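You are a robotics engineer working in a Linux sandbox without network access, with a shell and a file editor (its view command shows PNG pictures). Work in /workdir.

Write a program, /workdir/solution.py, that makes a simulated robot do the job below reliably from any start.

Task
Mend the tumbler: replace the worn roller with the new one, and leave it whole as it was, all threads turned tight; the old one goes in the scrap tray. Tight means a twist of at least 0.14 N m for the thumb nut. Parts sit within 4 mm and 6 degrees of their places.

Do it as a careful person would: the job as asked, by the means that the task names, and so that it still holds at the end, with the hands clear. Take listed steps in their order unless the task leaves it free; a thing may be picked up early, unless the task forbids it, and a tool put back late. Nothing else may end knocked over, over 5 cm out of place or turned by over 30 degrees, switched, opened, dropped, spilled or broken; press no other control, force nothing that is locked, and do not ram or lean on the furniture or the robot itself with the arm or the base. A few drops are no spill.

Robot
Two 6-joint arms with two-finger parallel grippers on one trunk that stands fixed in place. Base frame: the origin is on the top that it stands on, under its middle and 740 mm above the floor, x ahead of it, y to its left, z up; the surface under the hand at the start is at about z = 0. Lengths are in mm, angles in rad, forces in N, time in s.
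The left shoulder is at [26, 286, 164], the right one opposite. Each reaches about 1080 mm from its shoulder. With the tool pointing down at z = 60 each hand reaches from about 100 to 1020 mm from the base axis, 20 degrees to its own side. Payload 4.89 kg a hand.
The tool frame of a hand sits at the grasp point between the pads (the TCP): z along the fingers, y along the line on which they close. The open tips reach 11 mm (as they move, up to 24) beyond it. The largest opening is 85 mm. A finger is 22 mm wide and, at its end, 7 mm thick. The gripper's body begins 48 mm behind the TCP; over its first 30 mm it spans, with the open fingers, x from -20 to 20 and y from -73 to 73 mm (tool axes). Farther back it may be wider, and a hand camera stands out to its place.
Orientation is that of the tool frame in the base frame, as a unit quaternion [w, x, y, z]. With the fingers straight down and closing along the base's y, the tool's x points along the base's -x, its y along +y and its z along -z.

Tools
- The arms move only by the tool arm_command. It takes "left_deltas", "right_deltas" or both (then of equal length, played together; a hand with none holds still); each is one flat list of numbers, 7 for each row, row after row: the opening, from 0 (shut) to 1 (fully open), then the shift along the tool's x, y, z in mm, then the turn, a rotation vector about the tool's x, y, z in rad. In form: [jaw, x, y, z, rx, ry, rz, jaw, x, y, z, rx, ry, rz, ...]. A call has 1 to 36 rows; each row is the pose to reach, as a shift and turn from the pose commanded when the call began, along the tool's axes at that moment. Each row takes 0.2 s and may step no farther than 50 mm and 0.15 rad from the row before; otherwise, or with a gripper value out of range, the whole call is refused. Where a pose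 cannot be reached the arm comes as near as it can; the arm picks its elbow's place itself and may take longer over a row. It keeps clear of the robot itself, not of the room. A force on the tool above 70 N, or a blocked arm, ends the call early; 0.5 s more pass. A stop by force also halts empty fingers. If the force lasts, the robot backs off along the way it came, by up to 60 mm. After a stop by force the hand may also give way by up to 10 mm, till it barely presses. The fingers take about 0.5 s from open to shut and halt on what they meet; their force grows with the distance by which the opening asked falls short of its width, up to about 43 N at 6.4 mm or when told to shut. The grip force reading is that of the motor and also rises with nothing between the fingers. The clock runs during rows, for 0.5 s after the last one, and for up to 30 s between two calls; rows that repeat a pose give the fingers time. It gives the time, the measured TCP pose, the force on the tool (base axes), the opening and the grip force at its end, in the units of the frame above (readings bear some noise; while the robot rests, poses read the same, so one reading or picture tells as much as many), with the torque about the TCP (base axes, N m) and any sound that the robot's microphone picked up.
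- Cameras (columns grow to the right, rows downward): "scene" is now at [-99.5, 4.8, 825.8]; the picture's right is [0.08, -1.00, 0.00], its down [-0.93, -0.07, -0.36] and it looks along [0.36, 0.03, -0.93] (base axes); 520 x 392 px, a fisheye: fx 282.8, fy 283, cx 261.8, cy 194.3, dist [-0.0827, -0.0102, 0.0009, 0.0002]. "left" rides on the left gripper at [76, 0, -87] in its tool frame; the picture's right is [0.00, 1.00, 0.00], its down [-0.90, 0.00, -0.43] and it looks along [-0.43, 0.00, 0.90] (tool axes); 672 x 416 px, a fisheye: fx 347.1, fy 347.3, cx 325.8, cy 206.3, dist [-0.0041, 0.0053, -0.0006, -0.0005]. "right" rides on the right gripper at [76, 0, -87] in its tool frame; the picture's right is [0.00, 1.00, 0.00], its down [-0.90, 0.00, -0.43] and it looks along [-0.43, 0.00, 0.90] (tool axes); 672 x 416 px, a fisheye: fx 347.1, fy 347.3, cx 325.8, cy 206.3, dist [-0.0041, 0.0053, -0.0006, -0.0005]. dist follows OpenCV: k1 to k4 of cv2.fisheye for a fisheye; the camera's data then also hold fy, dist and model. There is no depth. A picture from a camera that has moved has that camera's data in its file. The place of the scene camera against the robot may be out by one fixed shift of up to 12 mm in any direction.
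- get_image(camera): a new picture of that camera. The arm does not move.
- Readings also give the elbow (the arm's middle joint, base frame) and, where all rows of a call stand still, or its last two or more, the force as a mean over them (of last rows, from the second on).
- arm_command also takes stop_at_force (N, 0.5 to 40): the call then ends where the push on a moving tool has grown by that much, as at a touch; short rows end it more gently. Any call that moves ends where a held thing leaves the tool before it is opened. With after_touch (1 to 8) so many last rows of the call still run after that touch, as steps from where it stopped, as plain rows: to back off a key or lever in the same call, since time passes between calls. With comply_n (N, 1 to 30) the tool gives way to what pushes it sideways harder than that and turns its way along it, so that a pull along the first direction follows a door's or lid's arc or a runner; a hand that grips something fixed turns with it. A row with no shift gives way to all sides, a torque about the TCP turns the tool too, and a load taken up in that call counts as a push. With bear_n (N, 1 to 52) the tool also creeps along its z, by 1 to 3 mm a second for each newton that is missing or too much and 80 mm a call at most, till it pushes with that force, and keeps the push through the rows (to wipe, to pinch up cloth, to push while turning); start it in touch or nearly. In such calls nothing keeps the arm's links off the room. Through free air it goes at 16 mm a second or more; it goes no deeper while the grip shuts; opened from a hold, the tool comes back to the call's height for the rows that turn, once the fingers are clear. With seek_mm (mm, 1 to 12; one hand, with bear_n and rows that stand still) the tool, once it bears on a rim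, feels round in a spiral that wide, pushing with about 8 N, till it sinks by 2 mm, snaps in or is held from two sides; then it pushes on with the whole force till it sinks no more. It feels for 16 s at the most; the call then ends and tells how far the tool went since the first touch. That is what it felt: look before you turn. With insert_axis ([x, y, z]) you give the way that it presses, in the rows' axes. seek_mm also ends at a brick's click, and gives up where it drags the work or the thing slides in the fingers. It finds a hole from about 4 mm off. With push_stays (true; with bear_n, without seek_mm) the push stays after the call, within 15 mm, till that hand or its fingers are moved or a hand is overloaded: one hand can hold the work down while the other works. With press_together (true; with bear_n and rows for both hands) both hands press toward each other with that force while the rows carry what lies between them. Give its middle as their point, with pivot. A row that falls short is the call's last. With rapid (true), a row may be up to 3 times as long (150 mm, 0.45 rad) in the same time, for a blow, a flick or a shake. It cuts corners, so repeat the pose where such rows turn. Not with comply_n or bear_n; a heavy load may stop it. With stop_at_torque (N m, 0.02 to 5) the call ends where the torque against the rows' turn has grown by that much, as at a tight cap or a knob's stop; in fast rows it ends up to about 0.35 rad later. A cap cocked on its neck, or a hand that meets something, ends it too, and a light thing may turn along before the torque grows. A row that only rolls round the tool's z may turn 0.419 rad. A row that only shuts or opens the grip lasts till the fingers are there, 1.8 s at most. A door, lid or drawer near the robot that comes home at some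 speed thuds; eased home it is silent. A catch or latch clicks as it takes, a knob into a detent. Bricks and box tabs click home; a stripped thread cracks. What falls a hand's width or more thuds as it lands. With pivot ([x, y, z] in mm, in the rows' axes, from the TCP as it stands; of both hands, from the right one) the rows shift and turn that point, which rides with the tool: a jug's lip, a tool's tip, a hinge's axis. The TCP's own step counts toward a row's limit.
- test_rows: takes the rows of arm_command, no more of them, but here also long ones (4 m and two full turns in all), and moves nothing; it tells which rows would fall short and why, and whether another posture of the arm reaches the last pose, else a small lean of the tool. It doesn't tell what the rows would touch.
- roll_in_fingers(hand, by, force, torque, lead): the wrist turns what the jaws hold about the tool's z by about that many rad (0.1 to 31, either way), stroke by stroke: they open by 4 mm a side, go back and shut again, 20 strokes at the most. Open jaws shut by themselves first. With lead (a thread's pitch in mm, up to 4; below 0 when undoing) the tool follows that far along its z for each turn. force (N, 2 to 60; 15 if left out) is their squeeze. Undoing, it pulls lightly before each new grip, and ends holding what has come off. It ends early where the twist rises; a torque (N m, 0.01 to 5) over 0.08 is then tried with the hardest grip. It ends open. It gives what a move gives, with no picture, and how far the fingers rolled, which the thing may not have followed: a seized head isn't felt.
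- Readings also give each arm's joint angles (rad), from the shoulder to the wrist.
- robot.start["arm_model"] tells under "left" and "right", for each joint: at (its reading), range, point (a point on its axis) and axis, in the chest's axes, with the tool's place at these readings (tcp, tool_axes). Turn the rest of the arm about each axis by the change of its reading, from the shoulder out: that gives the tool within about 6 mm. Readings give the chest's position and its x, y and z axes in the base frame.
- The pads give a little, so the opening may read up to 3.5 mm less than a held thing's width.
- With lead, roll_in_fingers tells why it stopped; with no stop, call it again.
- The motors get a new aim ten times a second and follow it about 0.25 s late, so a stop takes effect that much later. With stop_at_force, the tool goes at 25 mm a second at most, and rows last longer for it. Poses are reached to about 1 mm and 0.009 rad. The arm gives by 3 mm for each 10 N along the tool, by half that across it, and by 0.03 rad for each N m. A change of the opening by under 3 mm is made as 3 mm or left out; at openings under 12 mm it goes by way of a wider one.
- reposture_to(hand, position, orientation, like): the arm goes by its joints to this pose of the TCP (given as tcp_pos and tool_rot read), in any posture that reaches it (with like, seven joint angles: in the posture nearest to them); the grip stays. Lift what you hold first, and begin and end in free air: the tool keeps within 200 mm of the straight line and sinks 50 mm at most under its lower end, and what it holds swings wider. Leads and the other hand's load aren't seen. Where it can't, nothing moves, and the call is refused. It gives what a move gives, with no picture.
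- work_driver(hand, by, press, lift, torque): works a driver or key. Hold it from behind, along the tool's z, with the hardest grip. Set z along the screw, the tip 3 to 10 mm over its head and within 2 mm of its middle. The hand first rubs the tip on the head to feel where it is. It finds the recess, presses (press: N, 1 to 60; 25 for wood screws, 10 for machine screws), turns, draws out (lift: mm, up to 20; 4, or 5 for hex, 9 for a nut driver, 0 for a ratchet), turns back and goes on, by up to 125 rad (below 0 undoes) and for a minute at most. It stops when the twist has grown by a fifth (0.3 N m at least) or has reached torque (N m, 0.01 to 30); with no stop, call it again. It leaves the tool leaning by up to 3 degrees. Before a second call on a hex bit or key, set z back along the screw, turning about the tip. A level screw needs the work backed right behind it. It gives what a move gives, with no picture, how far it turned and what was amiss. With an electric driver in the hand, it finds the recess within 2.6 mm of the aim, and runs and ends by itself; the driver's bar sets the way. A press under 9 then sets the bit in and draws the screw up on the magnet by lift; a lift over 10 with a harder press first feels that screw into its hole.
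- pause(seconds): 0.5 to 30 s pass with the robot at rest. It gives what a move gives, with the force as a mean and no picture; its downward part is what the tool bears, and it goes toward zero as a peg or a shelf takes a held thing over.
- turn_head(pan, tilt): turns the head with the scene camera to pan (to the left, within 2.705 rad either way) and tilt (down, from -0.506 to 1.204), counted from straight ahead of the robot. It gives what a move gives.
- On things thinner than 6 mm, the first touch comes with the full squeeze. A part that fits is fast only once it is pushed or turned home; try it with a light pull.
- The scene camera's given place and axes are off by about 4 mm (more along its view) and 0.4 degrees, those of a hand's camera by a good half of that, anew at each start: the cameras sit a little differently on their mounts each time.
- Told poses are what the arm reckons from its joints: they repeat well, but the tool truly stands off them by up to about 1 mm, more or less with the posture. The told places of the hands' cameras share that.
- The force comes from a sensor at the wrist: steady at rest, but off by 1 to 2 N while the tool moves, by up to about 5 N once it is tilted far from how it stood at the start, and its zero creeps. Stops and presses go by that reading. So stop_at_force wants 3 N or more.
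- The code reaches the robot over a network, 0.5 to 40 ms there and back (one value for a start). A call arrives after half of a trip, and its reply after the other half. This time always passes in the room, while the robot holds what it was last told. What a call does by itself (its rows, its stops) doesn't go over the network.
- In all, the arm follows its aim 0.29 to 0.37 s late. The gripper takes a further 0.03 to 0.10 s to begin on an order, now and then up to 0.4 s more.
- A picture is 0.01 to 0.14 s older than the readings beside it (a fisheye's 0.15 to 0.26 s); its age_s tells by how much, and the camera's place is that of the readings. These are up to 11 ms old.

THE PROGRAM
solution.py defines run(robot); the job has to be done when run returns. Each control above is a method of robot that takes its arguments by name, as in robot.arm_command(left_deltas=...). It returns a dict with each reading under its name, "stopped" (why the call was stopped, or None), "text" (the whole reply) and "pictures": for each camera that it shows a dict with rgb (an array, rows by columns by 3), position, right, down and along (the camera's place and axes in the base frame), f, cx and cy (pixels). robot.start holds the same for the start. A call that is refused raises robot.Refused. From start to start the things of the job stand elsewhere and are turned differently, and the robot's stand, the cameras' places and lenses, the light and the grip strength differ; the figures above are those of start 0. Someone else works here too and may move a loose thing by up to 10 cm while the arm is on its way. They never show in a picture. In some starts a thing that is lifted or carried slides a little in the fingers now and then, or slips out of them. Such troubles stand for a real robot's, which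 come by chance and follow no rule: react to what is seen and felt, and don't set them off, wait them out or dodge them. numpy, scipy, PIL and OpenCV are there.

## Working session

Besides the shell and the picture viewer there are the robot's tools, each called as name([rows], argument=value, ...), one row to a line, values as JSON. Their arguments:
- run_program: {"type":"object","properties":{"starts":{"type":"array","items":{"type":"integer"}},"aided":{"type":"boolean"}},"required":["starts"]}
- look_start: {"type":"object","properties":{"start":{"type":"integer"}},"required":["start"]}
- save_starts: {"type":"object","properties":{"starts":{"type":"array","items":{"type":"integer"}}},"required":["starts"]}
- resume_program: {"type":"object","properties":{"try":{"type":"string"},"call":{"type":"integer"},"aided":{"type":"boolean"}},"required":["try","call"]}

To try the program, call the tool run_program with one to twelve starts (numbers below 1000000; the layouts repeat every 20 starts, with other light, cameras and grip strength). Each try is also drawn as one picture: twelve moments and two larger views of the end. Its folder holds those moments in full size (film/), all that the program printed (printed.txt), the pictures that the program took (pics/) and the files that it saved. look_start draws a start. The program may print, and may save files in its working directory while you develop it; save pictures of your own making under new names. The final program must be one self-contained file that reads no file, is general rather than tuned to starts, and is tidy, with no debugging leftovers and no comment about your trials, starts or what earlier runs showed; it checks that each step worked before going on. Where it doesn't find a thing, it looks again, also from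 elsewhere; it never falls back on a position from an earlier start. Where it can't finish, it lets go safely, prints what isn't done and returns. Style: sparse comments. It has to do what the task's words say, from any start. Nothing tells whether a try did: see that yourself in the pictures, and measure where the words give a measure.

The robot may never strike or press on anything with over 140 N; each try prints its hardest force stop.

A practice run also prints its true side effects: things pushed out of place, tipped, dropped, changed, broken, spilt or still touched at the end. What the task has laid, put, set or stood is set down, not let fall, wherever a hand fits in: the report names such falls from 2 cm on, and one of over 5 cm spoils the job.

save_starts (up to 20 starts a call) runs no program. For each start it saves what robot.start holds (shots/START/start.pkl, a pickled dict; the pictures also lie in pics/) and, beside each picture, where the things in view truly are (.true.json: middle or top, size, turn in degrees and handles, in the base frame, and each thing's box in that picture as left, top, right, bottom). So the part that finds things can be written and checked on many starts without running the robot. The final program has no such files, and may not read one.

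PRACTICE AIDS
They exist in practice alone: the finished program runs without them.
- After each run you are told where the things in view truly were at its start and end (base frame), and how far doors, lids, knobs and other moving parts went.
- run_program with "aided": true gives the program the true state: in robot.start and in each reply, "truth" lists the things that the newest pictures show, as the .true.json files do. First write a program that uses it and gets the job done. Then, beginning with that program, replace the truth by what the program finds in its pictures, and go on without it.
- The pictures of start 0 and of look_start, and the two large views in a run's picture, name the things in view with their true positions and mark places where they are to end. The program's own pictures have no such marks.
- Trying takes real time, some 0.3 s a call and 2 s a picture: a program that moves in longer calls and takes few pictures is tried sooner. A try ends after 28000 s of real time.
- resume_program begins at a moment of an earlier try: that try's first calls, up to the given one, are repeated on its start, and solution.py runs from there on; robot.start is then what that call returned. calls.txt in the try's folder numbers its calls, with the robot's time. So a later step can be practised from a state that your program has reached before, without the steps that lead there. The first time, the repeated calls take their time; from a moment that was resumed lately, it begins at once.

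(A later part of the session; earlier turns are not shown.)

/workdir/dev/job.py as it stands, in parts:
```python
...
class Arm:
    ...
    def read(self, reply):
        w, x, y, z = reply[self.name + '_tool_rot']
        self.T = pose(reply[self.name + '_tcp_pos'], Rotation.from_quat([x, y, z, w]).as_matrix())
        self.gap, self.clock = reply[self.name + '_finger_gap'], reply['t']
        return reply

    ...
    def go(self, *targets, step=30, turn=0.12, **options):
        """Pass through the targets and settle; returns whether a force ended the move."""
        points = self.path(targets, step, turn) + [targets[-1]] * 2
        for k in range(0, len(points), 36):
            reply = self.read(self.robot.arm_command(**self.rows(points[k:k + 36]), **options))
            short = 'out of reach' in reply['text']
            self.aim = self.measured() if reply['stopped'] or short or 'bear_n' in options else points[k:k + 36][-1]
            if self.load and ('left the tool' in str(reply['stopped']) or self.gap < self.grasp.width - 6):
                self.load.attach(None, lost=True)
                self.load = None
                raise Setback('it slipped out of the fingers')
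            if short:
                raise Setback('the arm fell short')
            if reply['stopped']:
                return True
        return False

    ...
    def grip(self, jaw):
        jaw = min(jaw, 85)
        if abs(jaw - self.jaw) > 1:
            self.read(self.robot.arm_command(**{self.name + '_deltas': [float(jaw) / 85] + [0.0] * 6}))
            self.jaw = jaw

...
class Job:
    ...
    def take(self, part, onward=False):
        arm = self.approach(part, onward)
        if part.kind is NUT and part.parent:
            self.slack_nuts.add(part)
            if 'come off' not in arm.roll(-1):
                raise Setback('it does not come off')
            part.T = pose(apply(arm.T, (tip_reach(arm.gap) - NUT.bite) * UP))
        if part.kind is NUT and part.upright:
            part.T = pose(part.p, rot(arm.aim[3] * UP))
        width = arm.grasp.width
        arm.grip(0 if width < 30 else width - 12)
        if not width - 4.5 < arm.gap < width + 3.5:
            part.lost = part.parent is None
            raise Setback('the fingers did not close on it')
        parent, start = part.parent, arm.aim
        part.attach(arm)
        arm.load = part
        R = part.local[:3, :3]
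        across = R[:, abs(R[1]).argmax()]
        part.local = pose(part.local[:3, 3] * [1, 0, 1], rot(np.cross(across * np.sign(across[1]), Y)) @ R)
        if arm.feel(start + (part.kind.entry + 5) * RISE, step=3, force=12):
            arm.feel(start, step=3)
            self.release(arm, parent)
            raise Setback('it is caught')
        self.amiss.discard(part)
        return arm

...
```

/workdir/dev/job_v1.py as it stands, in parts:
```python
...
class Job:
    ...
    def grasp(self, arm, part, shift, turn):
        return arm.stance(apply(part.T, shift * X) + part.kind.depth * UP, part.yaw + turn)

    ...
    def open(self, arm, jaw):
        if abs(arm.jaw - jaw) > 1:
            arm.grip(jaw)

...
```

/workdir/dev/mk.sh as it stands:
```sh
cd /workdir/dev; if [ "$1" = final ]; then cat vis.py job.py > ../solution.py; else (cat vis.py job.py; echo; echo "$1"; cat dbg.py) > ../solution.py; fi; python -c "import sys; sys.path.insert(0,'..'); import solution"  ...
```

```bash
cd /workdir/dev; cat vis.py
```

```text
"""Mend the rock tumbler: swap its worn drive roller for the new one.

Things are modelled as boxes and cylinders. They are found by matching their colours in a picture
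and measured by fitting their outlines to its edges. Lengths are in mm.
"""
from collections import namedtuple
from contextlib import suppress
from dataclasses import dataclass, replace
from itertools import islice
from operator import itemgetter

import cv2
import numpy as np
from scipy.spatial.transform import Rotation

X, Y, UP = np.eye(3)
LEVEL = X + Y
QUARTER = np.pi / 2
first = itemgetter(0)


# ---------------------------------------------------------------- geometry

def rot(vector):
    return Rotation.from_rotvec(vector).as_matrix()


def pose(p=(0, 0, 0), R=np.eye(3)):
    T = np.eye(4)
    T[:3, :3], T[:3, 3] = R, p
    return T


def apply(T, points):
    return np.asarray(points) @ T[:3, :3].T + T[:3, 3]


def unit(v):
    return v / np.maximum(np.linalg.norm(v, axis=-1, keepdims=True), 1e-9)


def bearing(v):
    return np.arctan2(v[1], v[0])


def wrap(angle, period=2 * np.pi):
    return (angle + period / 2) % period - period / 2


def grid(*axes):
    return np.stack(np.meshgrid(*axes, indexing='ij'), -1)


Solid = namedtuple('Solid', 'colour round T half fillet')


def box(colour, x, y, z, fillet=0):
    low, high = np.array([x, y, z], float).T
    return Solid(colour, False, pose((low + high) / 2), abs(high - low) / 2, fillet)


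def rod(colour, r, x, y=0, z=0):
    T = pose([sum(x) / 2, y, z], rot(QUARTER * Y))
    return Solid(colour, True, T, np.array([r, r, abs(x[1] - x[0]) / 2]), 0)


def post(colour, r, z, x=0):
    return Solid(colour, True, pose([x, 0, sum(z) / 2]), np.array([r, r, (z[1] - z[0]) / 2]), 0)


def placed(solids, T):
    return [s._replace(T=T @ s.T) for s in solids]


def cast(solids, eye, rays):
    """Depth at which each ray meets each solid; a last row stands for the background."""
    depth = np.full((len(solids) + 1, len(rays)), 1e6)
    for k, s in enumerate(solids):
        o = (eye - s.T[:3, 3]) @ s.T[:3, :3] / s.half
        d = rays @ s.T[:3, :3] / s.half + 1e-13
        near, far = np.minimum((-1 - o) / d, (1 - o) / d), np.maximum((-1 - o) / d, (1 - o) / d)
        if s.round:
            a, b = (d[:, :2] ** 2).sum(1), d[:, :2] @ o[:2]
            root = np.sqrt(np.maximum(b * b - a * (o[:2] @ o[:2] - 1), 0))
            near[:, 0] = near[:, 1] = (-b - root) / a
            far[:, 0] = far[:, 1] = (-b + root) / a
        near, far = near.max(1), far.min(1)
        depth[k] = np.where((near < far) & (near > 0), near, np.inf)
    return depth


def hull(solids):
    marks = np.linspace(-1, 1, 5)
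    cube = grid(marks, marks, marks).reshape(-1, 3)
    cube = cube[abs(cube).max(1) == 1]
    drum = cube * np.c_[np.outer(1 / np.maximum(np.hypot(*cube.T[:2]), 1), [1, 1]), np.ones(len(cube))]
    return np.concatenate([apply(s.T, (drum if s.round else cube) * s.half) for s in solids])


def clearance(solids, points):
    """About how near a set of points comes to the solids; below 0 where it reaches into one."""
    least = np.full(points.shape[:-2], np.inf)
    for s in solids:
        q = abs(apply(np.linalg.inv(s.T), points))
        if s.round:
            q[..., 0] = q[..., 1] = np.hypot(q[..., 0], q[..., 1])
        least = np.minimum(least, (q - s.half).max(-1).min(-1))
    return least


def outline(solid, eye, step):
    """Points of a solid's silhouette and their outward normals, square to the line of sight."""
    R, half = solid.T[:3, :3], solid.half - solid.fillet
    o = (eye - solid.T[:3, 3]) @ R
    pieces = [np.zeros((3, 0, 3))]

    def line(middle, axis, out):
        n = max(1, int(2 * half[axis] / step))
        along = np.eye(3)[axis]
        points = middle + np.outer((2 * np.arange(n) + 1) / n - 1, half[axis] * along)
        pieces.append(np.broadcast_arrays(points, along, out))

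    if solid.round:
        angles = np.linspace(0, 2 * np.pi, max(12, int(8 * half[0] / step)), endpoint=False)
        ring = np.c_[np.cos(angles), np.sin(angles), 0 * angles]
        for end in (-1, 1):
            rim = ring[(ring @ o > half[0]) != (end * o[2] > half[2])]
            pieces.append((rim * half[0] + end * half[2] * UP, np.cross(UP, rim), rim + end * UP))
            if np.hypot(*o[:2]) > half[0]:
                out = rot((bearing(o) + end * np.arccos(half[0] / np.hypot(*o[:2]))) * UP) @ X
                line(out * half[0], 2, out)
    else:
        for axis in range(3):
            for signs in ((1, 1), (1, -1), (-1, 1), (-1, -1)):
                out = np.insert(signs, axis, 0)
                if (out * o > half).sum() == 1:
                    line(out * half, axis, out)
    points, tangents, out = np.concatenate(pieces, 1)
    normals = unit(np.cross(points - o, tangents))
    normals *= np.sign((normals * out).sum(1, keepdims=True))
    return apply(solid.T, points + solid.fillet * normals), normals @ R.T


# ---------------------------------------------------------------- models

STUD_X, ROLLER_Y, DECK_Z, TRAY_FLOOR = 62, 22, 50.5, 4


def tumbler_model():
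    """Origin on the table between the studs, x toward the gear, the idle roller at +y."""
    solids = [box('teal', (-90, 100), (-55, 55), (2, DECK_Z), 5.5),
              rod('black', 10, (-54, 54), ROLLER_Y, 70), rod('steel', 2.8, (-71, 71), ROLLER_Y, 70)]
    for x in (-STUD_X, STUD_X):
        solids += [box('black', (x - 6, x + 6), (-39.7, 39.7), (DECK_Z, 66)), post('steel', 3, (81, 101), x)]
        solids += [box('black', (x - 6, x + 6), y, (66, 81)) for y in ((-39.7, -25.6), (-18.4, 18.4), (25.6, 39.7))]
    return solids


def roller_model(colour):
    return [rod(colour, 10, (-53.8, 53.8)), rod('steel', 2.8, (-71, 71.5)), rod('white', 16, (71.5, 80.5))]


def tray_model(colour, x, y, height):
    walls = [box(colour, (s * x, s * (x - 3)), (-y, y), (0, height)) for s in (-1, 1)]
    walls += [box(colour, (-x, x), (s * y, s * (y - 3)), (0, height)) for s in (-1, 1)]
    return [box(colour, (-x, x), (-y, y), (0, TRAY_FLOOR))] + walls


def keeper_model():
    tabs = [box('white', (x - 3, x + 3), (-6, 6), (-8, -2)) for x in (-ROLLER_Y, ROLLER_Y)]
    return [box('white', (-36.13, 36.13), (-8.13, 8.13), (-2.13, 8.13)), post('shade', 3.3, (-2.2, 8.2))] + tabs


def barrel_model():
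    shell = [rod('black', 27.8, x) for x in ((-37.5, -12.2), (12.2, 37.5))]
    return shell + [rod('yellow', 28.4, (-12.2, 12.2)), rod('black', 24, (-42, 42))]


def tip_reach(gap):
    """How far the finger tips stand beyond the TCP."""
    return np.sqrt(57.5 ** 2 - (gap / 2 - 5.5) ** 2) - 33


def gripper_model(gap):
    tip, pad = tip_reach(gap), gap / 2
    solids = [box('hand', (-21, 21), (-74, 74), (-80, -47)), post('hand', 42, (-180, -80)),
              box('hand', (55, 100), (-25, 25), (-110, -72))]
    for s in (-1, 1):
        solids += [box('hand', (-12, 12), (s * pad, s * (pad + 8.5)), (tip - 40, tip + 0.5)),
                   box('hand', (-9, 9), (s * (pad + 5), s * (pad + 15)), (tip - 40, tip - 12)),
                   box('hand', (-19, 19), (s * (pad - 3), s * (pad + 26)), (tip - 75, tip - 36)),
                   box('hand', (-19, 19), (s * pad, s * min(pad + 45, 74)), (tip - 75, tip - 56))]
    return solids


@dataclass(eq=False)
class Kind:
    model: list
    turn: float  # after which it looks the same again
    rests: list  # height of its middle and tilt, for each way it may lie
    sure: float  # support of a clear sighting
    bite: float = 0  # how far the finger tips reach past its middle
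    entry: float = 0  # how far above its seat it first meets the tumbler
    ways: int = 2  # from how many sides it can be gripped
    shifts: tuple = (0,)  # and how far from its middle


UPRIGHT, ON_SIDE, UPSIDE_DOWN = np.eye(3), rot(QUARTER * X), rot(np.pi * X)
TUMBLER = Kind(tumbler_model(), 2 * np.pi, [(0, UPRIGHT)], 0.48)
PARTS_TRAY = Kind(tray_model('steel', 100, 85, 14), np.pi, [(0, UPRIGHT)], 0.48)
SCRAP_TRAY = Kind(tray_model('red', 100, 42.5, 28), np.pi, [(0, UPRIGHT)], 0.5)
BARREL = Kind(barrel_model(), np.pi, [(28, UPRIGHT)], 0.5, 10, 8)
NUT = Kind([post('brass', 10.45, (-6, 6))._replace(fillet=1)], np.pi, [(6, UPRIGHT), (10.5, ON_SIDE)],
           0.64, 4.8, 5, 12, (0, 4, -4))
KEEPER = Kind(keeper_model(), np.pi, [(8, tilt) for tilt in (UPRIGHT, ON_SIDE, ON_SIDE.T, UPSIDE_DOWN)],
              0.66, 0.4, 21, 2, (0, 14, -14, 26, -26))
NEW_ROLLER = Kind(roller_model('orange'), 2 * np.pi, [(14, UPRIGHT)], 0.55, 9.5, 15, 2, (0, 28, -28, 40, -40))
WORN_ROLLER = replace(NEW_ROLLER, model=roller_model('tan'), sure=0.45)


class Thing:
    """A model at a pose, which is kept relative to whatever carries it."""

    def __init__(self, name, kind, seat=None, spot=(0, 0)):
        self.name, self.kind, self.seat, self.spot = name, kind, seat, spot
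        self.parent, self.local, self.lost = None, pose(260 * X), True

    @property
    def T(self):
        return self.local if self.parent is None else self.parent.T @ self.local

    @T.setter
    def T(self, T):
        self.local = T if self.parent is None else np.linalg.inv(self.parent.T) @ T

    @property
    def p(self):
        return self.T[:3, 3].copy()

    @property
    def yaw(self):
        return bearing(self.T[:3, 0])

    @property
    def upright(self):
        return (abs(self.T[2, 2]) if self.kind is NUT else self.T[2, 2]) > 0.7

    def attach(self, parent, lost=False):
        T = self.T
        self.parent, self.lost = parent, lost
        self.T = T

    def solids(self):
        return placed(self.kind.model, self.T)

    def under(self, p, margin=0):
        foot = self.solids()[0]
        return not self.lost and (abs(apply(np.linalg.inv(foot.T), p)) < foot.half + margin)[:2].all()


# ---------------------------------------------------------------- vision

# Hue, saturation and value (the mat's is 1): each rises from 0 to 1 and falls again over four marks.
ANY = (-999, -998, 998, 999)
COLOURS = {'mat': ((70, 100, 155, 175), (0.05, 0.1, 0.3, 0.4), (0.1, 0.3, 8, 9)),
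           'teal': ((155, 175, 205, 220), (0.12, 0.24, 0.6, 0.8), (0.05, 0.25, 8, 9)),
           'black': (ANY, (-1, 0, 0.3, 0.6), (-1, 0, 0.5, 0.9)),
           'white': (ANY, (-1, 0, 0.2, 0.35), (0.7, 1.9, 8, 9)),
           'shade': (ANY, (-1, 0, 0.5, 0.8), (-1, 0, 0.9, 1.6)),
           'steel': ((-99, -60, 50, 80), (-1, 0, 0.18, 0.28), (0.45, 0.8, 8, 9)),
           'tan': ((5, 22, 50, 75), (0.06, 0.13, 0.3, 0.42), (0.25, 0.55, 8, 9)),
           'brass': ((27, 36, 55, 70), (0.3, 0.6, 1, 2), (0.2, 0.5, 8, 9)),
           'yellow': ((36, 44, 70, 90), (0.2, 0.45, 1, 2), (0.6, 1, 8, 9)),
           'orange': ((7, 11, 19, 26), (0.3, 0.55, 1, 2), (0.3, 0.6, 8, 9)),
           'red': ((-15, -5, 7, 11), (0.3, 0.55, 1, 2), (0.1, 0.3, 8, 9))}


class View:
    """A fisheye picture, white-balanced on the green mat."""

    def __init__(self, picture, mount=np.eye(4), blockers=()):
        axes = np.array([picture['right'], picture['down'], picture['along']]).T
        self.told, self.mount, self.blockers = pose(picture['position'], axes), mount, list(blockers)
        self.focal, self.centre = np.array([picture['f'], picture['fy']]), np.array([picture['cx'], picture['cy']])
        self.lens = [*picture['dist'][::-1], 1]
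        image = cv2.GaussianBlur(picture['rgb'].astype(np.float32), (0, 0), 0.7) + 1
        pixels = image[::3, ::3].reshape(-1, 3)
        r, g, b = pixels.T
        mat = pixels[(g * g > 1.17 * r * b) & (g > 1.03 * b) & (g > 0.95 * r) & (g > 40)]
        level = np.median(mat / mat[:, 1:2], 0) * np.median(mat[:, 1]) if len(mat) > 300 else [105, 125, 110]
        image = (image / level * [0.84, 1, 0.88]).astype(np.float32)
        self.tones, self.hsv = np.sqrt(image), cv2.cvtColor(image, cv2.COLOR_RGB2HSV)
        self.hsv[..., 0] = (self.hsv[..., 0] + 60) % 360 - 60
        self.maps = {}

    @property
    def T(self):
        return self.told @ self.mount

    def likeness(self, colour):
        if colour not in self.maps:
            ramps = [np.interp(self.hsv[..., k], marks, [0, 1, 1, 0]) for k, marks in enumerate(COLOURS[colour])]
            ramps[0] = np.maximum(ramps[0], np.interp(self.hsv[..., 1], [0.06, 0.1], [1, 0]))
            self.maps[colour] = np.prod(ramps, 0).astype(np.float32)
        return self.maps[colour]

    def project(self, points):
        q = apply(np.linalg.inv(self.T), points)
        radius = np.hypot(q[..., 0], q[..., 1]) + 1e-9
        angle = np.arctan2(radius, q[..., 2])
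        scale = angle * np.polyval(self.lens, angle ** 2) / radius
        return q[..., :2] * scale[..., None] * self.focal + self.centre

    def shows(self, pixels, margin=5):
        return ((pixels > margin) & (pixels < np.array(self.hsv.shape[1::-1]) - margin)).all(-1)


def sample(image, pixels):
    return cv2.remap(image, pixels.astype(np.float32), None, cv2.INTER_LINEAR)


def grain(image, soft):
    """Edge strength and direction as two channels that are the same for a rising and a falling edge."""
    slope = np.atleast_3d(cv2.Sobel(image, -1, 1, 0) + 1j * cv2.Sobel(image, -1, 0, 1))
    square = (slope ** 2).sum(2)
    square /= abs(square) + soft ** 2
    return np.dstack([square.real, square.imag]).astype(np.float32)


def search(view, solids, centre, radius, yaws):
    """Yields, best first, level shifts and turns at which solids, given at their height, match the view."""
    size = max(np.linalg.norm(s.T[:2, 3]) + np.linalg.norm(s.half) for s in solids)
    cell = np.clip(size / 25, 1.5, 4)
    n, m = int(size / cell) + 6, int((radius + size) / cell) + 6
    spots = cell * grid(np.arange(-n, n + 1), np.arange(-n, n + 1), [0])[:, :, 0]
    depth = cast(solids, 1e4 * UP, unit(spots.reshape(-1, 3) - 1e4 * UP))
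    colours = np.array([s.colour for s in solids] + [''])[depth.argmin(0)].reshape(spots.shape[:2])
    heights = 1e4 - depth.min(0).reshape(colours.shape)
    ground = cell * grid(np.arange(-m, m + 1), np.arange(-m, m + 1), [0])[:, :, 0] + centre * LEVEL
    scores, total = np.zeros((len(yaws), *ground.shape[:2]), np.float32), 0
    for colour in sorted(set(colours.ravel()) - {''}):
        mask = (colours == colour).astype(np.float32)
        weight = np.sqrt(mask.sum()) * (0.4 if colour in ('black', 'shade', 'steel') else 1)
        pixels = view.project(ground + np.median(heights[mask > cv2.erode(mask, None)]) * UP)
        plan, edges = sample(view.likeness(colour), pixels), grain(sample(view.tones, pixels), 0.3)
        ring = cv2.dilate(mask, np.ones((11, 11))) - cv2.dilate(mask, None)
        kernel, total = np.dstack([mask / mask.sum() - ring / ring.sum(), mask]), total + weight
        for score, yaw in zip(scores, yaws):
            turned = cv2.warpAffine(kernel, cv2.getRotationMatrix2D((n, n), np.degrees(yaw), 1), mask.shape)
            border = grain(turned[..., 1].copy(), 2)
            border /= np.linalg.norm(border, axis=2).sum()
            score += weight * cv2.filter2D(plan, -1, turned[..., 0])
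            score += weight * sum(cv2.filter2D(edges[..., k], -1, border[..., k]) for k in (0, 1))
    best = scores.max(0) / total * (np.linalg.norm(ground - centre * LEVEL, axis=-1) < radius)
    while best.max() > 0.3:
        i, j = np.unravel_index(best.argmax(), best.shape)
        yield pose(ground[i, j], rot(yaws[scores[:, i, j].argmax()] * UP))
        best[np.linalg.norm(ground - ground[i, j], axis=-1) < max(12, size / 2)] = 0


def visible_edges(view, solids, others):
    """Silhouette points that the view should show, their normals and their solids' numbers."""
    eye, scene = view.T[:3, 3], solids + others + view.blockers
    step = 4 * np.linalg.norm(solids[0].T[:3, 3] - eye) / view.focal[0]
    lines = [outline(s, eye, step) for s in solids]
    points, normals = (np.concatenate(part) for part in zip(*lines))
    owner = np.repeat(np.arange(len(solids)), [len(line[0]) for line in lines])
    colours = np.array([s.colour for s in scene] + [''])
    inside = cast(scene, eye, unit(points - 0.6 * normals - eye)).argmin(0)
    beyond = cast(scene, eye, unit(points + 0.6 * normals - eye))
    beyond[owner, np.arange(len(owner))] = np.inf
    outside = colours[beyond.argmin(0)]
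    keep = (inside == owner) & (outside != colours[owner]) & (outside != 'hand') & view.shows(view.project(points))
    return points[keep], normals[keep], owner[keep], owner


def edge_peaks(view, points, steps, colours, width):
    """Places (in steps of a pixel) and strengths of the edges across each silhouette point."""
    offsets = np.arange(-2 * width - 5, 2 * width + 6) / 2
    start = view.project(points)
    pixels = start[:, None] + offsets[:, None] * (view.project(points + steps) - start)[:, None]
    tones, like = sample(view.tones, pixels), np.zeros(pixels.shape[:2])
    for colour in set(colours):
        like[colours == colour] = sample(view.likeness(colour), pixels[colours == colour])
    slope = np.linalg.norm(tones[:, 4:] - tones[:, :-4], axis=-1)
    before, here, after = slope[:, 2:-4], slope[:, 3:-3], slope[:, 4:-2]
    peak = (here > before) & (here >= after)
    places = offsets[5:-5] + peak * 0.25 * (after - before) / np.maximum(2 * here - before - after, 1e-6)
    return places, peak * here ** 2 / (here ** 2 + 0.08 ** 2), like[:, :-10], like[:, 10:]


def slack(x, y, z, roll, pitch, yaw):
    return np.r_[x, y, z, np.radians([roll, pitch, yaw])]


def fit(views, slacks, things, span, calibrate=False):
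    """Fit poses to the edges in the views, starting up to about `span` off; returns each one's support.

    `slacks` gives for each thing to be fitted how far it may shift and turn, along level axes that
    follow its yaw. What rides on a thing moves with it. The other `things` only hide edges.
    """
    bodies = list(slacks)
    members = [[b] + [t for t in things if t.parent is b and t not in slacks] for b in bodies]
    others = [s for t in things if not any(t in group for group in members) for s in t.solids()]
    starts, mount = [b.T for b in bodies], views[0].mount
    frames = [rot(b.yaw * UP) for b in bodies]
    sigma = np.concatenate([slacks[b] for b in bodies] + [np.repeat([2.5, 0.005], 3) * calibrate])
    x = np.zeros(len(sigma))
    for window in [w for w in span * 0.55 ** np.arange(6) if w > 1.2] + [1, 0.5]:
        groups = [[s for t in group for s in t.solids()] for group in members]
        solids, body_of = sum(groups, []), np.repeat(np.arange(len(bodies)), [len(g) for g in groups])
        scale = max(view.focal[0] / np.linalg.norm(bodies[0].p - view.T[:3, 3]) for view in views)
        width = max(3, int(np.ceil(window * scale)))
        data, whole = [], []
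        for view in views:
            points, normals, owner, every = visible_edges(view, solids, others)
            whole.extend(body_of[every])
            if not len(points):
                continue
            eye, axes, body = view.T[:3, 3], view.T[:3, :3], body_of[owner]
            pixel = np.linalg.norm(points - eye, axis=1, keepdims=True) / view.focal[0]
            J = np.zeros((len(points), len(bodies) + 1, 6))
            J[:, -1] = -np.c_[normals @ axes, np.cross(points - eye, normals) @ axes]
            for k, (b, F) in enumerate(zip(bodies, frames)):
                J[body == k, k] = np.c_[normals @ F, np.cross(points - b.p, normals) @ F][body == k]
            colours = np.array([s.colour for s in solids])[owner]
            data.append((J.reshape(len(points), -1) * sigma / pixel, body,
                         *edge_peaks(view, points, pixel * normals, colours, width + 2)))
        if not data:
            return [0] * len(bodies)
        J, body, places, sharp, inner, outer = (np.concatenate(part) for part in zip(*data))
        strength, move = sharp * (0.2 + inner) * (1.2 - outer), np.zeros(len(x))
        for spread in width * np.array([0.6, 0.5, 0.4, 0.35, 0.3, 0.25, 0.25]):
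            pull = strength * np.exp(-0.5 * ((places - (J @ move)[:, None]) / spread) ** 2)
            mass = pull.sum(1) + 1e-9
            weight = 0.25 * mass / (mass + 0.15) / spread ** 2
            target = (pull * places).sum(1) / mass
            move = np.linalg.solve(J.T @ (J * weight[:, None]) + np.eye(len(x)), J.T @ (weight * target) - x)
        x += move
        twists = (x * sigma).reshape(-1, 2, 3)
        for b, T, F, (shift, turn) in zip(bodies, starts, frames, twists):
            b.T = pose(T[:3, 3] + F @ shift, rot(F @ turn) @ T[:3, :3])
        for view in views:
            view.mount = mount @ pose(twists[-1, 0], rot(twists[-1, 1]))
    near = np.exp(-0.5 * (places - (J @ move)[:, None]) ** 2)
    support = (sharp * near * (0.3 + 0.7 * inner)).max(1)
    return [support[body == k].sum() / max((body == k).sum(), whole.count(k) / 4, 1) for k in range(len(bodies))]
```

```bash
cd /workdir/dev; python - <<'E'
s=open('job.py').read()
s=s.replace("self.gap < self.grasp.width - 6)","self.gap < 0.8 * self.grasp.width - 1)")
s=s.replace("arm.grip(0 if width < 30 else width - 12)\n        if not width - 4.5 < arm.gap < width + 3.5:","arm.grip(0 if width < 30 else 0.7 * width)\n        if not 0.85 * width - 1 < arm.gap < width + 3.5:")
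open('job.py','w').write(s)
E
grep -n "grasp.width - 1\|0.7 \* width" job.py; sh mk.sh final
```

```text
107:            if self.load and ('left the tool' in str(reply['stopped']) or self.gap < 0.8 * self.grasp.width - 1):
488:        arm.grip(0 if width < 30 else 0.7 * width)
1160 ../solution.py
```

run_program(starts=[37,39,40,41,42,47])

```text
start 37: the program ran to its end; ended at 1198 s after 322 calls; force stops 0; side effects: none; picture: runs/018_start37/film.png
truly, at the start (base frame, mm): rock tumbler base middle [366.0, -13.0, 51.0], turned -52.0 degrees; black idle roller middle [381.0, 5.0, 70.0], turned -52.0 degrees; new roller middle [144.0, 219.0, 16.0], turned 27.0 degrees; bearing keeper middle [325.0, 41.0, 83.0], turned -52.0 degrees; bearing keeper middle [401.0, -58.0, 83.0], turned -52.0 degrees; tumbler barrel middle [363.0, -9.0, 101.0], turned -52.0 degrees; thumb nut middle [325.0, 41.0, 97.0], turned -52.0 degrees; thumb nut middle [401.0, -58.0, 97.0], turned -52.0 degrees; worn roller middle [349.0, -26.0, 70.0], turned -52.0 degrees; scrap tray top [401.0, 215.0, 4.0], turned -90.0 degrees; leaflet middle [581.0, 16.0, 133.0], turned -90.0 degrees; scrap tray middle [401.0, 215.0, 14.0], turned -90.0 degrees; steel parts tray middle [351.0, -245.0, 7.0], turned -90.0 degrees; purple amethyst sprig middle [488.0, -440.0, 36.0], turned -90.0 degrees; orange carnelian sprig middle [427.0, -440.0, 36.0], turned -90.0 degrees
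truly, at the end (base frame, mm): rock tumbler base middle [364.0, -14.0, 51.0], turned -52.0 degrees; black idle roller middle [378.0, 4.0, 70.0], turned -52.0 degrees; new roller middle [346.0, -27.0, 70.0], turned -52.0 degrees; bearing keeper middle [322.0, 39.0, 83.0], turned -52.0 degrees; bearing keeper middle [399.0, -59.0, 83.0], turned -51.0 degrees; tumbler barrel middle [361.0, -10.0, 100.0], turned -52.0 degrees; thumb nut middle [323.0, 39.0, 97.0], turned 110.0 degrees; thumb nut middle [399.0, -59.0, 97.0], turned 19.0 degrees; worn roller middle [401.0, 218.0, 16.0], turned 90.0 degrees; scrap tray top [401.0, 215.0, 4.0], turned -90.0 degrees; orange carnelian sprig middle [427.0, -440.0, 36.0], turned -90.0 degrees; orange carnelian sprig middle [366.0, -440.0, 36.0], turned -90.0 degrees; purple amethyst sprig middle [488.0, -440.0, 36.0], turned -90.0 degrees; green aventurine sprig middle [427.0, -500.0, 36.0], turned -90.0 degrees; yellow citrine sprig middle [366.0, -500.0, 36.0], turned -90.0 degrees; red garnet sprig middle [488.0, -500.0, 36.0], turned -90.0 degrees
The tumbler is mended.

start 39: the program ran to its end; ended at 1498 s after 464 calls; force stops 0; side effects: none; picture: runs/018_start39/film.png
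truly, at the start (base frame, mm): rock tumbler base middle [225.0, -81.0, 51.0], turned -131.0 degrees; black idle roller middle [245.0, -92.0, 70.0], turned -131.0 degrees; new roller middle [116.0, 141.0, 12.0], turned -109.0 degrees; bearing keeper middle [269.0, -30.0, 83.0], turned -131.0 degrees; bearing keeper middle [188.0, -125.0, 83.0], turned -131.0 degrees; tumbler barrel middle [229.0, -77.0, 101.0], turned -131.0 degrees; thumb nut middle [269.0, -30.0, 97.0], turned -131.0 degrees; worn roller middle [209.0, -67.0, 70.0], turned -131.0 degrees; scrap tray top [301.0, 165.0, 4.0], turned -90.0 degrees; leaflet middle [509.0, 24.0, 133.0], turned -88.0 degrees; scrap tray middle [301.0, 165.0, 14.0], turned -90.0 degrees; leaflet middle [530.0, -600.0, 133.0], turned -90.0 degrees; purple amethyst sprig middle [388.0, -490.0, 36.0], turned -90.0 degrees; red garnet sprig middle [388.0, -550.0, 36.0], turned -90.0 degrees; orange carnelian sprig middle [327.0, -490.0, 36.0], turned -90.0 degrees
truly, at the end (base frame, mm): rock tumbler base middle [223.0, -82.0, 51.0], turned -132.0 degrees; black idle roller middle [244.0, -92.0, 70.0], turned -132.0 degrees; new roller middle [207.0, -66.0, 70.0], turned -132.0 degrees; bearing keeper middle [268.0, -31.0, 83.0], turned -131.0 degrees; bearing keeper middle [186.0, -124.0, 83.0], turned -131.0 degrees; tumbler barrel middle [226.0, -78.0, 100.0], turned -132.0 degrees; thumb nut middle [268.0, -31.0, 97.0], turned 48.0 degrees; thumb nut middle [186.0, -124.0, 97.0], turned -132.0 degrees; worn roller middle [302.0, 171.0, 16.0], turned 90.0 degrees; scrap tray top [301.0, 165.0, 4.0], turned -90.0 degrees; purple amethyst sprig middle [388.0, -490.0, 36.0], turned -90.0 degrees; orange carnelian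 sprig middle [327.0, -490.0, 36.0], turned -90.0 degrees; red garnet sprig middle [388.0, -550.0, 36.0], turned -90.0 degrees; green aventurine sprig middle [327.0, -550.0, 36.0], turned -90.0 degrees; orange carnelian sprig middle [266.0, -490.0, 36.0], turned -90.0 degrees; leaflet middle [530.0, -600.0, 133.0], turned -90.0 degrees
install keeper: the fingers met something
install keeper: the fingers met something
install keeper: it does not come to rest in the tray
remove keeper: it does not come to rest in the tray
remove keeper: it does not come to rest in the tray
install keeper: it does not go home
remove keeper: the arm fell short
The tumbler is mended.

start 40: the program ran to its end; ended at 1217 s after 319 calls; force stops 0; side effects: none; picture: runs/018_start40/film.png
truly, at the start (base frame, mm): rock tumbler base middle [397.0, -77.0, 51.0], turned -136.0 degrees; black idle roller middle [416.0, -89.0, 70.0], turned -136.0 degrees; new roller middle [219.0, 15.0, 12.0], turned -86.0 degrees; bearing keeper middle [445.0, -29.0, 83.0], turned -136.0 degrees; bearing keeper middle [356.0, -117.0, 83.0], turned -136.0 degrees; tumbler barrel middle [401.0, -73.0, 101.0], turned -136.0 degrees; thumb nut middle [445.0, -30.0, 97.0], turned -136.0 degrees; thumb nut middle [357.0, -116.0, 97.0], turned -136.0 degrees; worn roller middle [382.0, -61.0, 70.0], turned -136.0 degrees; scrap tray top [401.0, 165.0, 4.0], turned -90.0 degrees; leaflet middle [620.0, -50.0, 133.0], turned -90.0 degrees; steel parts tray middle [351.0, -295.0, 7.0], turned -90.0 degrees; purple amethyst sprig middle [488.0, -490.0, 36.0], turned -90.0 degrees; scrap tray middle [401.0, 165.0, 14.0], turned -90.0 degrees; orange carnelian sprig middle [427.0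, -490.0, 36.0], turned -90.0 degrees; orange carnelian sprig middle [366.0, -490.0, 36.0], turned -90.0 degrees
truly, at the end (base frame, mm): rock tumbler base middle [396.0, -76.0, 51.0], turned -136.0 degrees; black idle roller middle [415.0, -89.0, 70.0], turned -136.0 degrees; new roller middle [381.0, -60.0, 70.0], turned -136.0 degrees; bearing keeper middle [444.0, -29.0, 83.0], turned -136.0 degrees; bearing keeper middle [355.0, -116.0, 83.0], turned -136.0 degrees; tumbler barrel middle [399.0, -73.0, 100.0], turned -136.0 degrees; thumb nut middle [444.0, -30.0, 97.0], turned -130.0 degrees; thumb nut middle [355.0, -116.0, 97.0], turned -70.0 degrees; worn roller middle [400.0, 169.0, 16.0], turned 90.0 degrees; scrap tray top [401.0, 165.0, 4.0], turned -90.0 degrees; orange carnelian sprig middle [427.0, -490.0, 36.0], turned -90.0 degrees; orange carnelian sprig middle [366.0, -490.0, 36.0], turned -90.0 degrees; purple amethyst sprig middle [488.0, -490.0, 36.0], turned -90.0 degrees; green aventurine sprig middle [305.0, -490.0, 36.0], turned -90.0 degrees; green aventurine sprig middle [427.0, -550.0, 36.0], turned -90.0 degrees; yellow citrine sprig middle [366.0, -550.0, 36.0], turned -90.0 degrees
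The tumbler is mended.

start 41: the program ran to its end; ended at 1237 s after 319 calls; force stops 0; side effects: none; picture: runs/018_start41/film.png
truly, at the start (base frame, mm): rock tumbler base middle [338.0, -59.0, 51.0], turned -88.0 degrees; black idle roller middle [360.0, -54.0, 70.0], turned -88.0 degrees; new roller middle [162.0, 110.0, 17.0], turned 139.0 degrees; bearing keeper middle [336.0, 8.0, 83.0], turned -88.0 degrees; bearing keeper middle [340.0, -117.0, 83.0], turned -88.0 degrees; tumbler barrel middle [338.0, -54.0, 101.0], turned -88.0 degrees; thumb nut middle [336.0, 8.0, 97.0], turned -88.0 degrees; thumb nut middle [340.0, -116.0, 97.0], turned -88.0 degrees; worn roller middle [316.0, -60.0, 70.0], turned -88.0 degrees; scrap tray top [401.0, 165.0, 4.0], turned -90.0 degrees; scrap tray middle [401.0, 165.0, 14.0], turned -90.0 degrees; leaflet middle [616.0, -9.0, 133.0], turned -91.0 degrees; purple amethyst sprig middle [488.0, -490.0, 36.0], turned -90.0 degrees; orange carnelian sprig middle [427.0, -490.0, 36.0], turned -90.0 degrees; red garnet sprig middle [488.0, -550.0, 36.0], turned -90.0 degrees; leaflet middle [630.0, -600.0, 133.0], turned -90.0 degrees
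truly, at the end (base frame, mm): rock tumbler base middle [334.0, -60.0, 51.0], turned -89.0 degrees; black idle roller middle [356.0, -56.0, 70.0], turned -89.0 degrees; new roller middle [312.0, -61.0, 70.0], turned -89.0 degrees; bearing keeper middle [333.0, 7.0, 83.0], turned -89.0 degrees; bearing keeper middle [335.0, -118.0, 83.0], turned -89.0 degrees; tumbler barrel middle [334.0, -55.0, 100.0], turned -89.0 degrees; thumb nut middle [333.0, 7.0, 97.0], turned -140.0 degrees; thumb nut middle [335.0, -117.0, 97.0], turned -12.0 degrees; worn roller middle [401.0, 167.0, 16.0], turned 90.0 degrees; scrap tray top [401.0, 165.0, 4.0], turned -90.0 degrees; orange carnelian sprig middle [427.0, -490.0, 36.0], turned -90.0 degrees; orange carnelian sprig middle [366.0, -490.0, 36.0], turned -90.0 degrees; purple amethyst sprig middle [488.0, -490.0, 36.0], turned -90.0 degrees; green aventurine sprig middle [305.0, -490.0, 36.0], turned -90.0 degrees; green aventurine sprig middle [427.0, -550.0, 36.0], turned -90.0 degrees; yellow citrine sprig middle [366.0, -550.0, 36.0], turned -90.0 degrees
The tumbler is mended.

start 42: the program ran to its end; ended at 1181 s after 321 calls; force stops 0; side effects: none; picture: runs/018_start42/film.png
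truly, at the start (base frame, mm): rock tumbler base middle [190.0, 2.0, 51.0], turned -66.0 degrees; black idle roller middle [208.0, 15.0, 70.0], turned -66.0 degrees; new roller middle [198.0, 231.0, 16.0], turned -44.0 degrees; bearing keeper middle [162.0, 63.0, 83.0], turned -66.0 degrees; bearing keeper middle [213.0, -50.0, 83.0], turned -66.0 degrees; tumbler barrel middle [188.0, 6.0, 101.0], turned -66.0 degrees; thumb nut middle [162.0, 63.0, 97.0], turned -66.0 degrees; thumb nut middle [213.0, -50.0, 97.0], turned -66.0 degrees; worn roller middle [170.0, -7.0, 70.0], turned -66.0 degrees; scrap tray top [351.0, 215.0, 4.0], turned -90.0 degrees; leaflet middle [559.0, -24.0, 133.0], turned -86.0 degrees; scrap tray middle [351.0, 215.0, 14.0], turned -90.0 degrees
truly, at the end (base frame, mm): rock tumbler base middle [188.0, 1.0, 51.0], turned -66.0 degrees; black idle roller middle [206.0, 15.0, 70.0], turned -66.0 degrees; new roller middle [167.0, -8.0, 70.0], turned -66.0 degrees; bearing keeper middle [161.0, 63.0, 83.0], turned -66.0 degrees; bearing keeper middle [211.0, -51.0, 83.0], turned -66.0 degrees; tumbler barrel middle [186.0, 6.0, 100.0], turned -66.0 degrees; thumb nut middle [161.0, 62.0, 97.0], turned 138.0 degrees; thumb nut middle [211.0, -51.0, 97.0], turned 108.0 degrees; worn roller middle [350.0, 217.0, 16.0], turned 90.0 degrees; scrap tray top [351.0, 215.0, 4.0], turned -90.0 degrees; purple amethyst sprig middle [438.0, -440.0, 36.0], turned -90.0 degrees; orange carnelian sprig middle [377.0, -440.0, 36.0], turned -90.0 degrees; red garnet sprig middle [438.0, -500.0, 36.0], turned -90.0 degrees; green aventurine sprig middle [377.0, -500.0, 36.0], turned -90.0 degrees; orange carnelian sprig middle [316.0, -440.0,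 36.0], turned -90.0 degrees; yellow citrine sprig middle [316.0, -500.0, 36.0], turned -90.0 degrees
The tumbler is mended.

start 47: the program ran to its end; ended at 1236 s after 329 calls; force stops 0; side effects: none; picture: runs/018_start47/film.png
truly, at the start (base frame, mm): rock tumbler base middle [238.0, -20.0, 51.0], turned -53.0 degrees; black idle roller middle [253.0, -3.0, 70.0], turned -53.0 degrees; new roller middle [267.0, 244.0, 12.0], turned 90.0 degrees; bearing keeper middle [198.0, 34.0, 83.0], turned -53.0 degrees; bearing keeper middle [272.0, -66.0, 83.0], turned -53.0 degrees; tumbler barrel middle [235.0, -16.0, 101.0], turned -53.0 degrees; thumb nut middle [198.0, 34.0, 97.0], turned -53.0 degrees; thumb nut middle [272.0, -66.0, 97.0], turned -53.0 degrees; worn roller middle [220.0, -33.0, 70.0], turned -53.0 degrees; scrap tray top [401.0, 165.0, 4.0], turned -90.0 degrees; leaflet middle [615.0, -107.0, 133.0], turned -88.0 degrees; scrap tray middle [401.0, 165.0, 14.0], turned -90.0 degrees; steel parts tray middle [351.0, -295.0, 7.0], turned -90.0 degrees; roller cradle middle [309.0, 197.0, 13.0], turned -88.0 degrees; label feeder middle [322.0, 615.0, 38.0], turned -90.0 degrees; address label middle [282.0, 615.0, 75.0], turned -90.0 degrees
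truly, at the end (base frame, mm): rock tumbler base middle [235.0, -23.0, 51.0], turned -53.0 degrees; black idle roller middle [250.0, -5.0, 70.0], turned -53.0 degrees; new roller middle [217.0, -36.0, 70.0], turned -53.0 degrees; bearing keeper middle [195.0, 32.0, 83.0], turned -53.0 degrees; bearing keeper middle [269.0, -68.0, 83.0], turned -53.0 degrees; tumbler barrel middle [232.0, -18.0, 100.0], turned -53.0 degrees; thumb nut middle [195.0, 31.0, 97.0], turned 145.0 degrees; thumb nut middle [269.0, -68.0, 97.0], turned 19.0 degrees; worn roller middle [400.0, 170.0, 16.0], turned 90.0 degrees; scrap tray top [401.0, 165.0, 4.0], turned -90.0 degrees; orange carnelian sprig middle [427.0, -490.0, 36.0], turned -90.0 degrees; orange carnelian sprig middle [366.0, -490.0, 36.0], turned -90.0 degrees; purple amethyst sprig middle [488.0, -490.0, 36.0], turned -90.0 degrees; green aventurine sprig middle [305.0, -490.0, 36.0], turned -90.0 degrees; green aventurine sprig middle [427.0, -550.0, 36.0], turned -90.0 degrees; yellow citrine sprig middle [366.0, -550.0, 36.0], turned -90.0 degrees
install new roller: the fingers met something
The tumbler is mended.
```

```bash
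cd /workdir/runs/018_start39; ls | head; ls pics | wc -l; cut -c1-170 calls.txt | sed -n '185,400p' | grep -v test_rows | head -150
```

```text
calls.txt
film
film.png
pics
printed.txt
solution.py
170
185 678.2 s arm_command
186 680.8 s pause
187 683.3 s arm_command
189 686.1 s arm_command
190 686.1 s get_image
191 687.7 s arm_command
192 692.8 s arm_command
193 695.3 s pause
194 697.9 s arm_command
196 700.6 s arm_command
197 700.6 s get_image
198 702.2 s arm_command
199 707.5 s arm_command
200 707.6 s get_image
201 709.0 s arm_command
202 710.2 s arm_command
203 711.5 s arm_command
204 712.6 s arm_command
205 715.5 s arm_command
207 719.7 s arm_command
209 721.7 s arm_command
210 721.7 s get_image
211 723.7 s arm_command
212 728.7 s arm_command
213 731.2 s pause
215 735.2 s arm_command
217 737.1 s arm_command
218 737.2 s get_image
219 739.2 s arm_command
220 744.2 s arm_command
221 746.8 s pause
224 751.0 s arm_command
226 752.9 s arm_command
227 753.0 s get_image
228 755.0 s arm_command
229 760.0 s arm_command
230 762.5 s pause
233 766.9 s arm_command
235 768.8 s arm_command
236 768.8 s get_image
237 770.8 s arm_command
238 776.2 s arm_command
239 779.0 s arm_command
240 780.1 s arm_command
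241 782.6 s arm_command
242 782.6 s get_image
244 784.7 s arm_command
245 784.7 s get_image
246 786.3 s arm_command
247 791.6 s arm_command
248 791.6 s get_image
249 793.0 s arm_command
250 794.9 s arm_command
251 796.0 s arm_command
252 798.9 s arm_command
254 803.0 s arm_command
255 803.1 s get_image
256 804.6 s arm_command
257 806.5 s arm_command
258 808.2 s arm_command
259 809.5 s arm_command
260 815.9 s arm_command
261 817.2 s arm_command
262 818.3 s arm_command
263 820.0 s arm_command
264 820.1 s get_image
266 823.7 s arm_command
267 823.8 s get_image
268 824.9 s arm_command
269 826.4 s arm_command
270 831.9 s arm_command
271 832.0 s get_image
272 833.3 s arm_command
273 835.2 s arm_command
274 836.3 s arm_command
275 838.2 s arm_command
277 843.3 s arm_command
278 843.3 s get_image
279 844.9 s arm_command
280 850.2 s arm_command
281 852.9 s arm_command
282 854.0 s arm_command
283 856.7 s arm_command
284 856.8 s get_image
286 858.8 s arm_command
287 858.8 s get_image
288 859.8 s arm_command
289 861.3 s arm_command
290 866.6 s arm_command
291 866.6 s get_image
292 868.0 s arm_command
293 869.9 s arm_command
294 871.0 s arm_command
295 873.9 s arm_command
297 877.0 s arm_command
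298 877.0 s get_image
299 878.5 s arm_command
300 880.4 s arm_command
301 885.2 s arm_command
302 886.5 s arm_command
303 891.4 s arm_command
304 894.1 s arm_command
305 895.6 s arm_command
306 895.6 s get_image
307 897.1 s arm_command
308 899.0 s arm_command
309 900.9 s arm_command
310 902.2 s arm_command
311 920.5 s arm_command
312 923.4 s arm_command
313 924.9 s arm_command
314 924.9 s get_image
315 926.5 s arm_command
316 928.4 s arm_command
317 933.3 s arm_command
318 934.6 s arm_command
319 938.5 s arm_command
320 941.4 s arm_command
321 942.9 s arm_command
322 942.9 s get_image
323 944.4 s arm_command
324 946.3 s arm_command
325 951.3 s arm_command
326 952.6 s arm_command
327 964.1 s arm_command
328 966.9 s arm_command
329 969.4 s pause
332 973.7 s arm_command
333 973.8 s get_image
334 975.4 s arm_command
335 980.7 s arm_command
336 983.4 s arm_command
337 985.9 s pause
340 990.5 s arm_command
341 990.5 s get_image
342 992.1 s arm_command
343 997.4 s arm_command
344 1000.2 s arm_command
345 1001.3 s arm_command
346 1004.0 s arm_command
347 1004.1 s get_image
349 1007.8 s arm_command
350 1007.9 s get_image
351 1009.4 s arm_command
352 1014.7 s arm_command
353 1014.8 s get_image
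354 1016.1 s arm_command
355 1018.0 s arm_command
356 1019.1 s arm_command
357 1022.0 s arm_command
```

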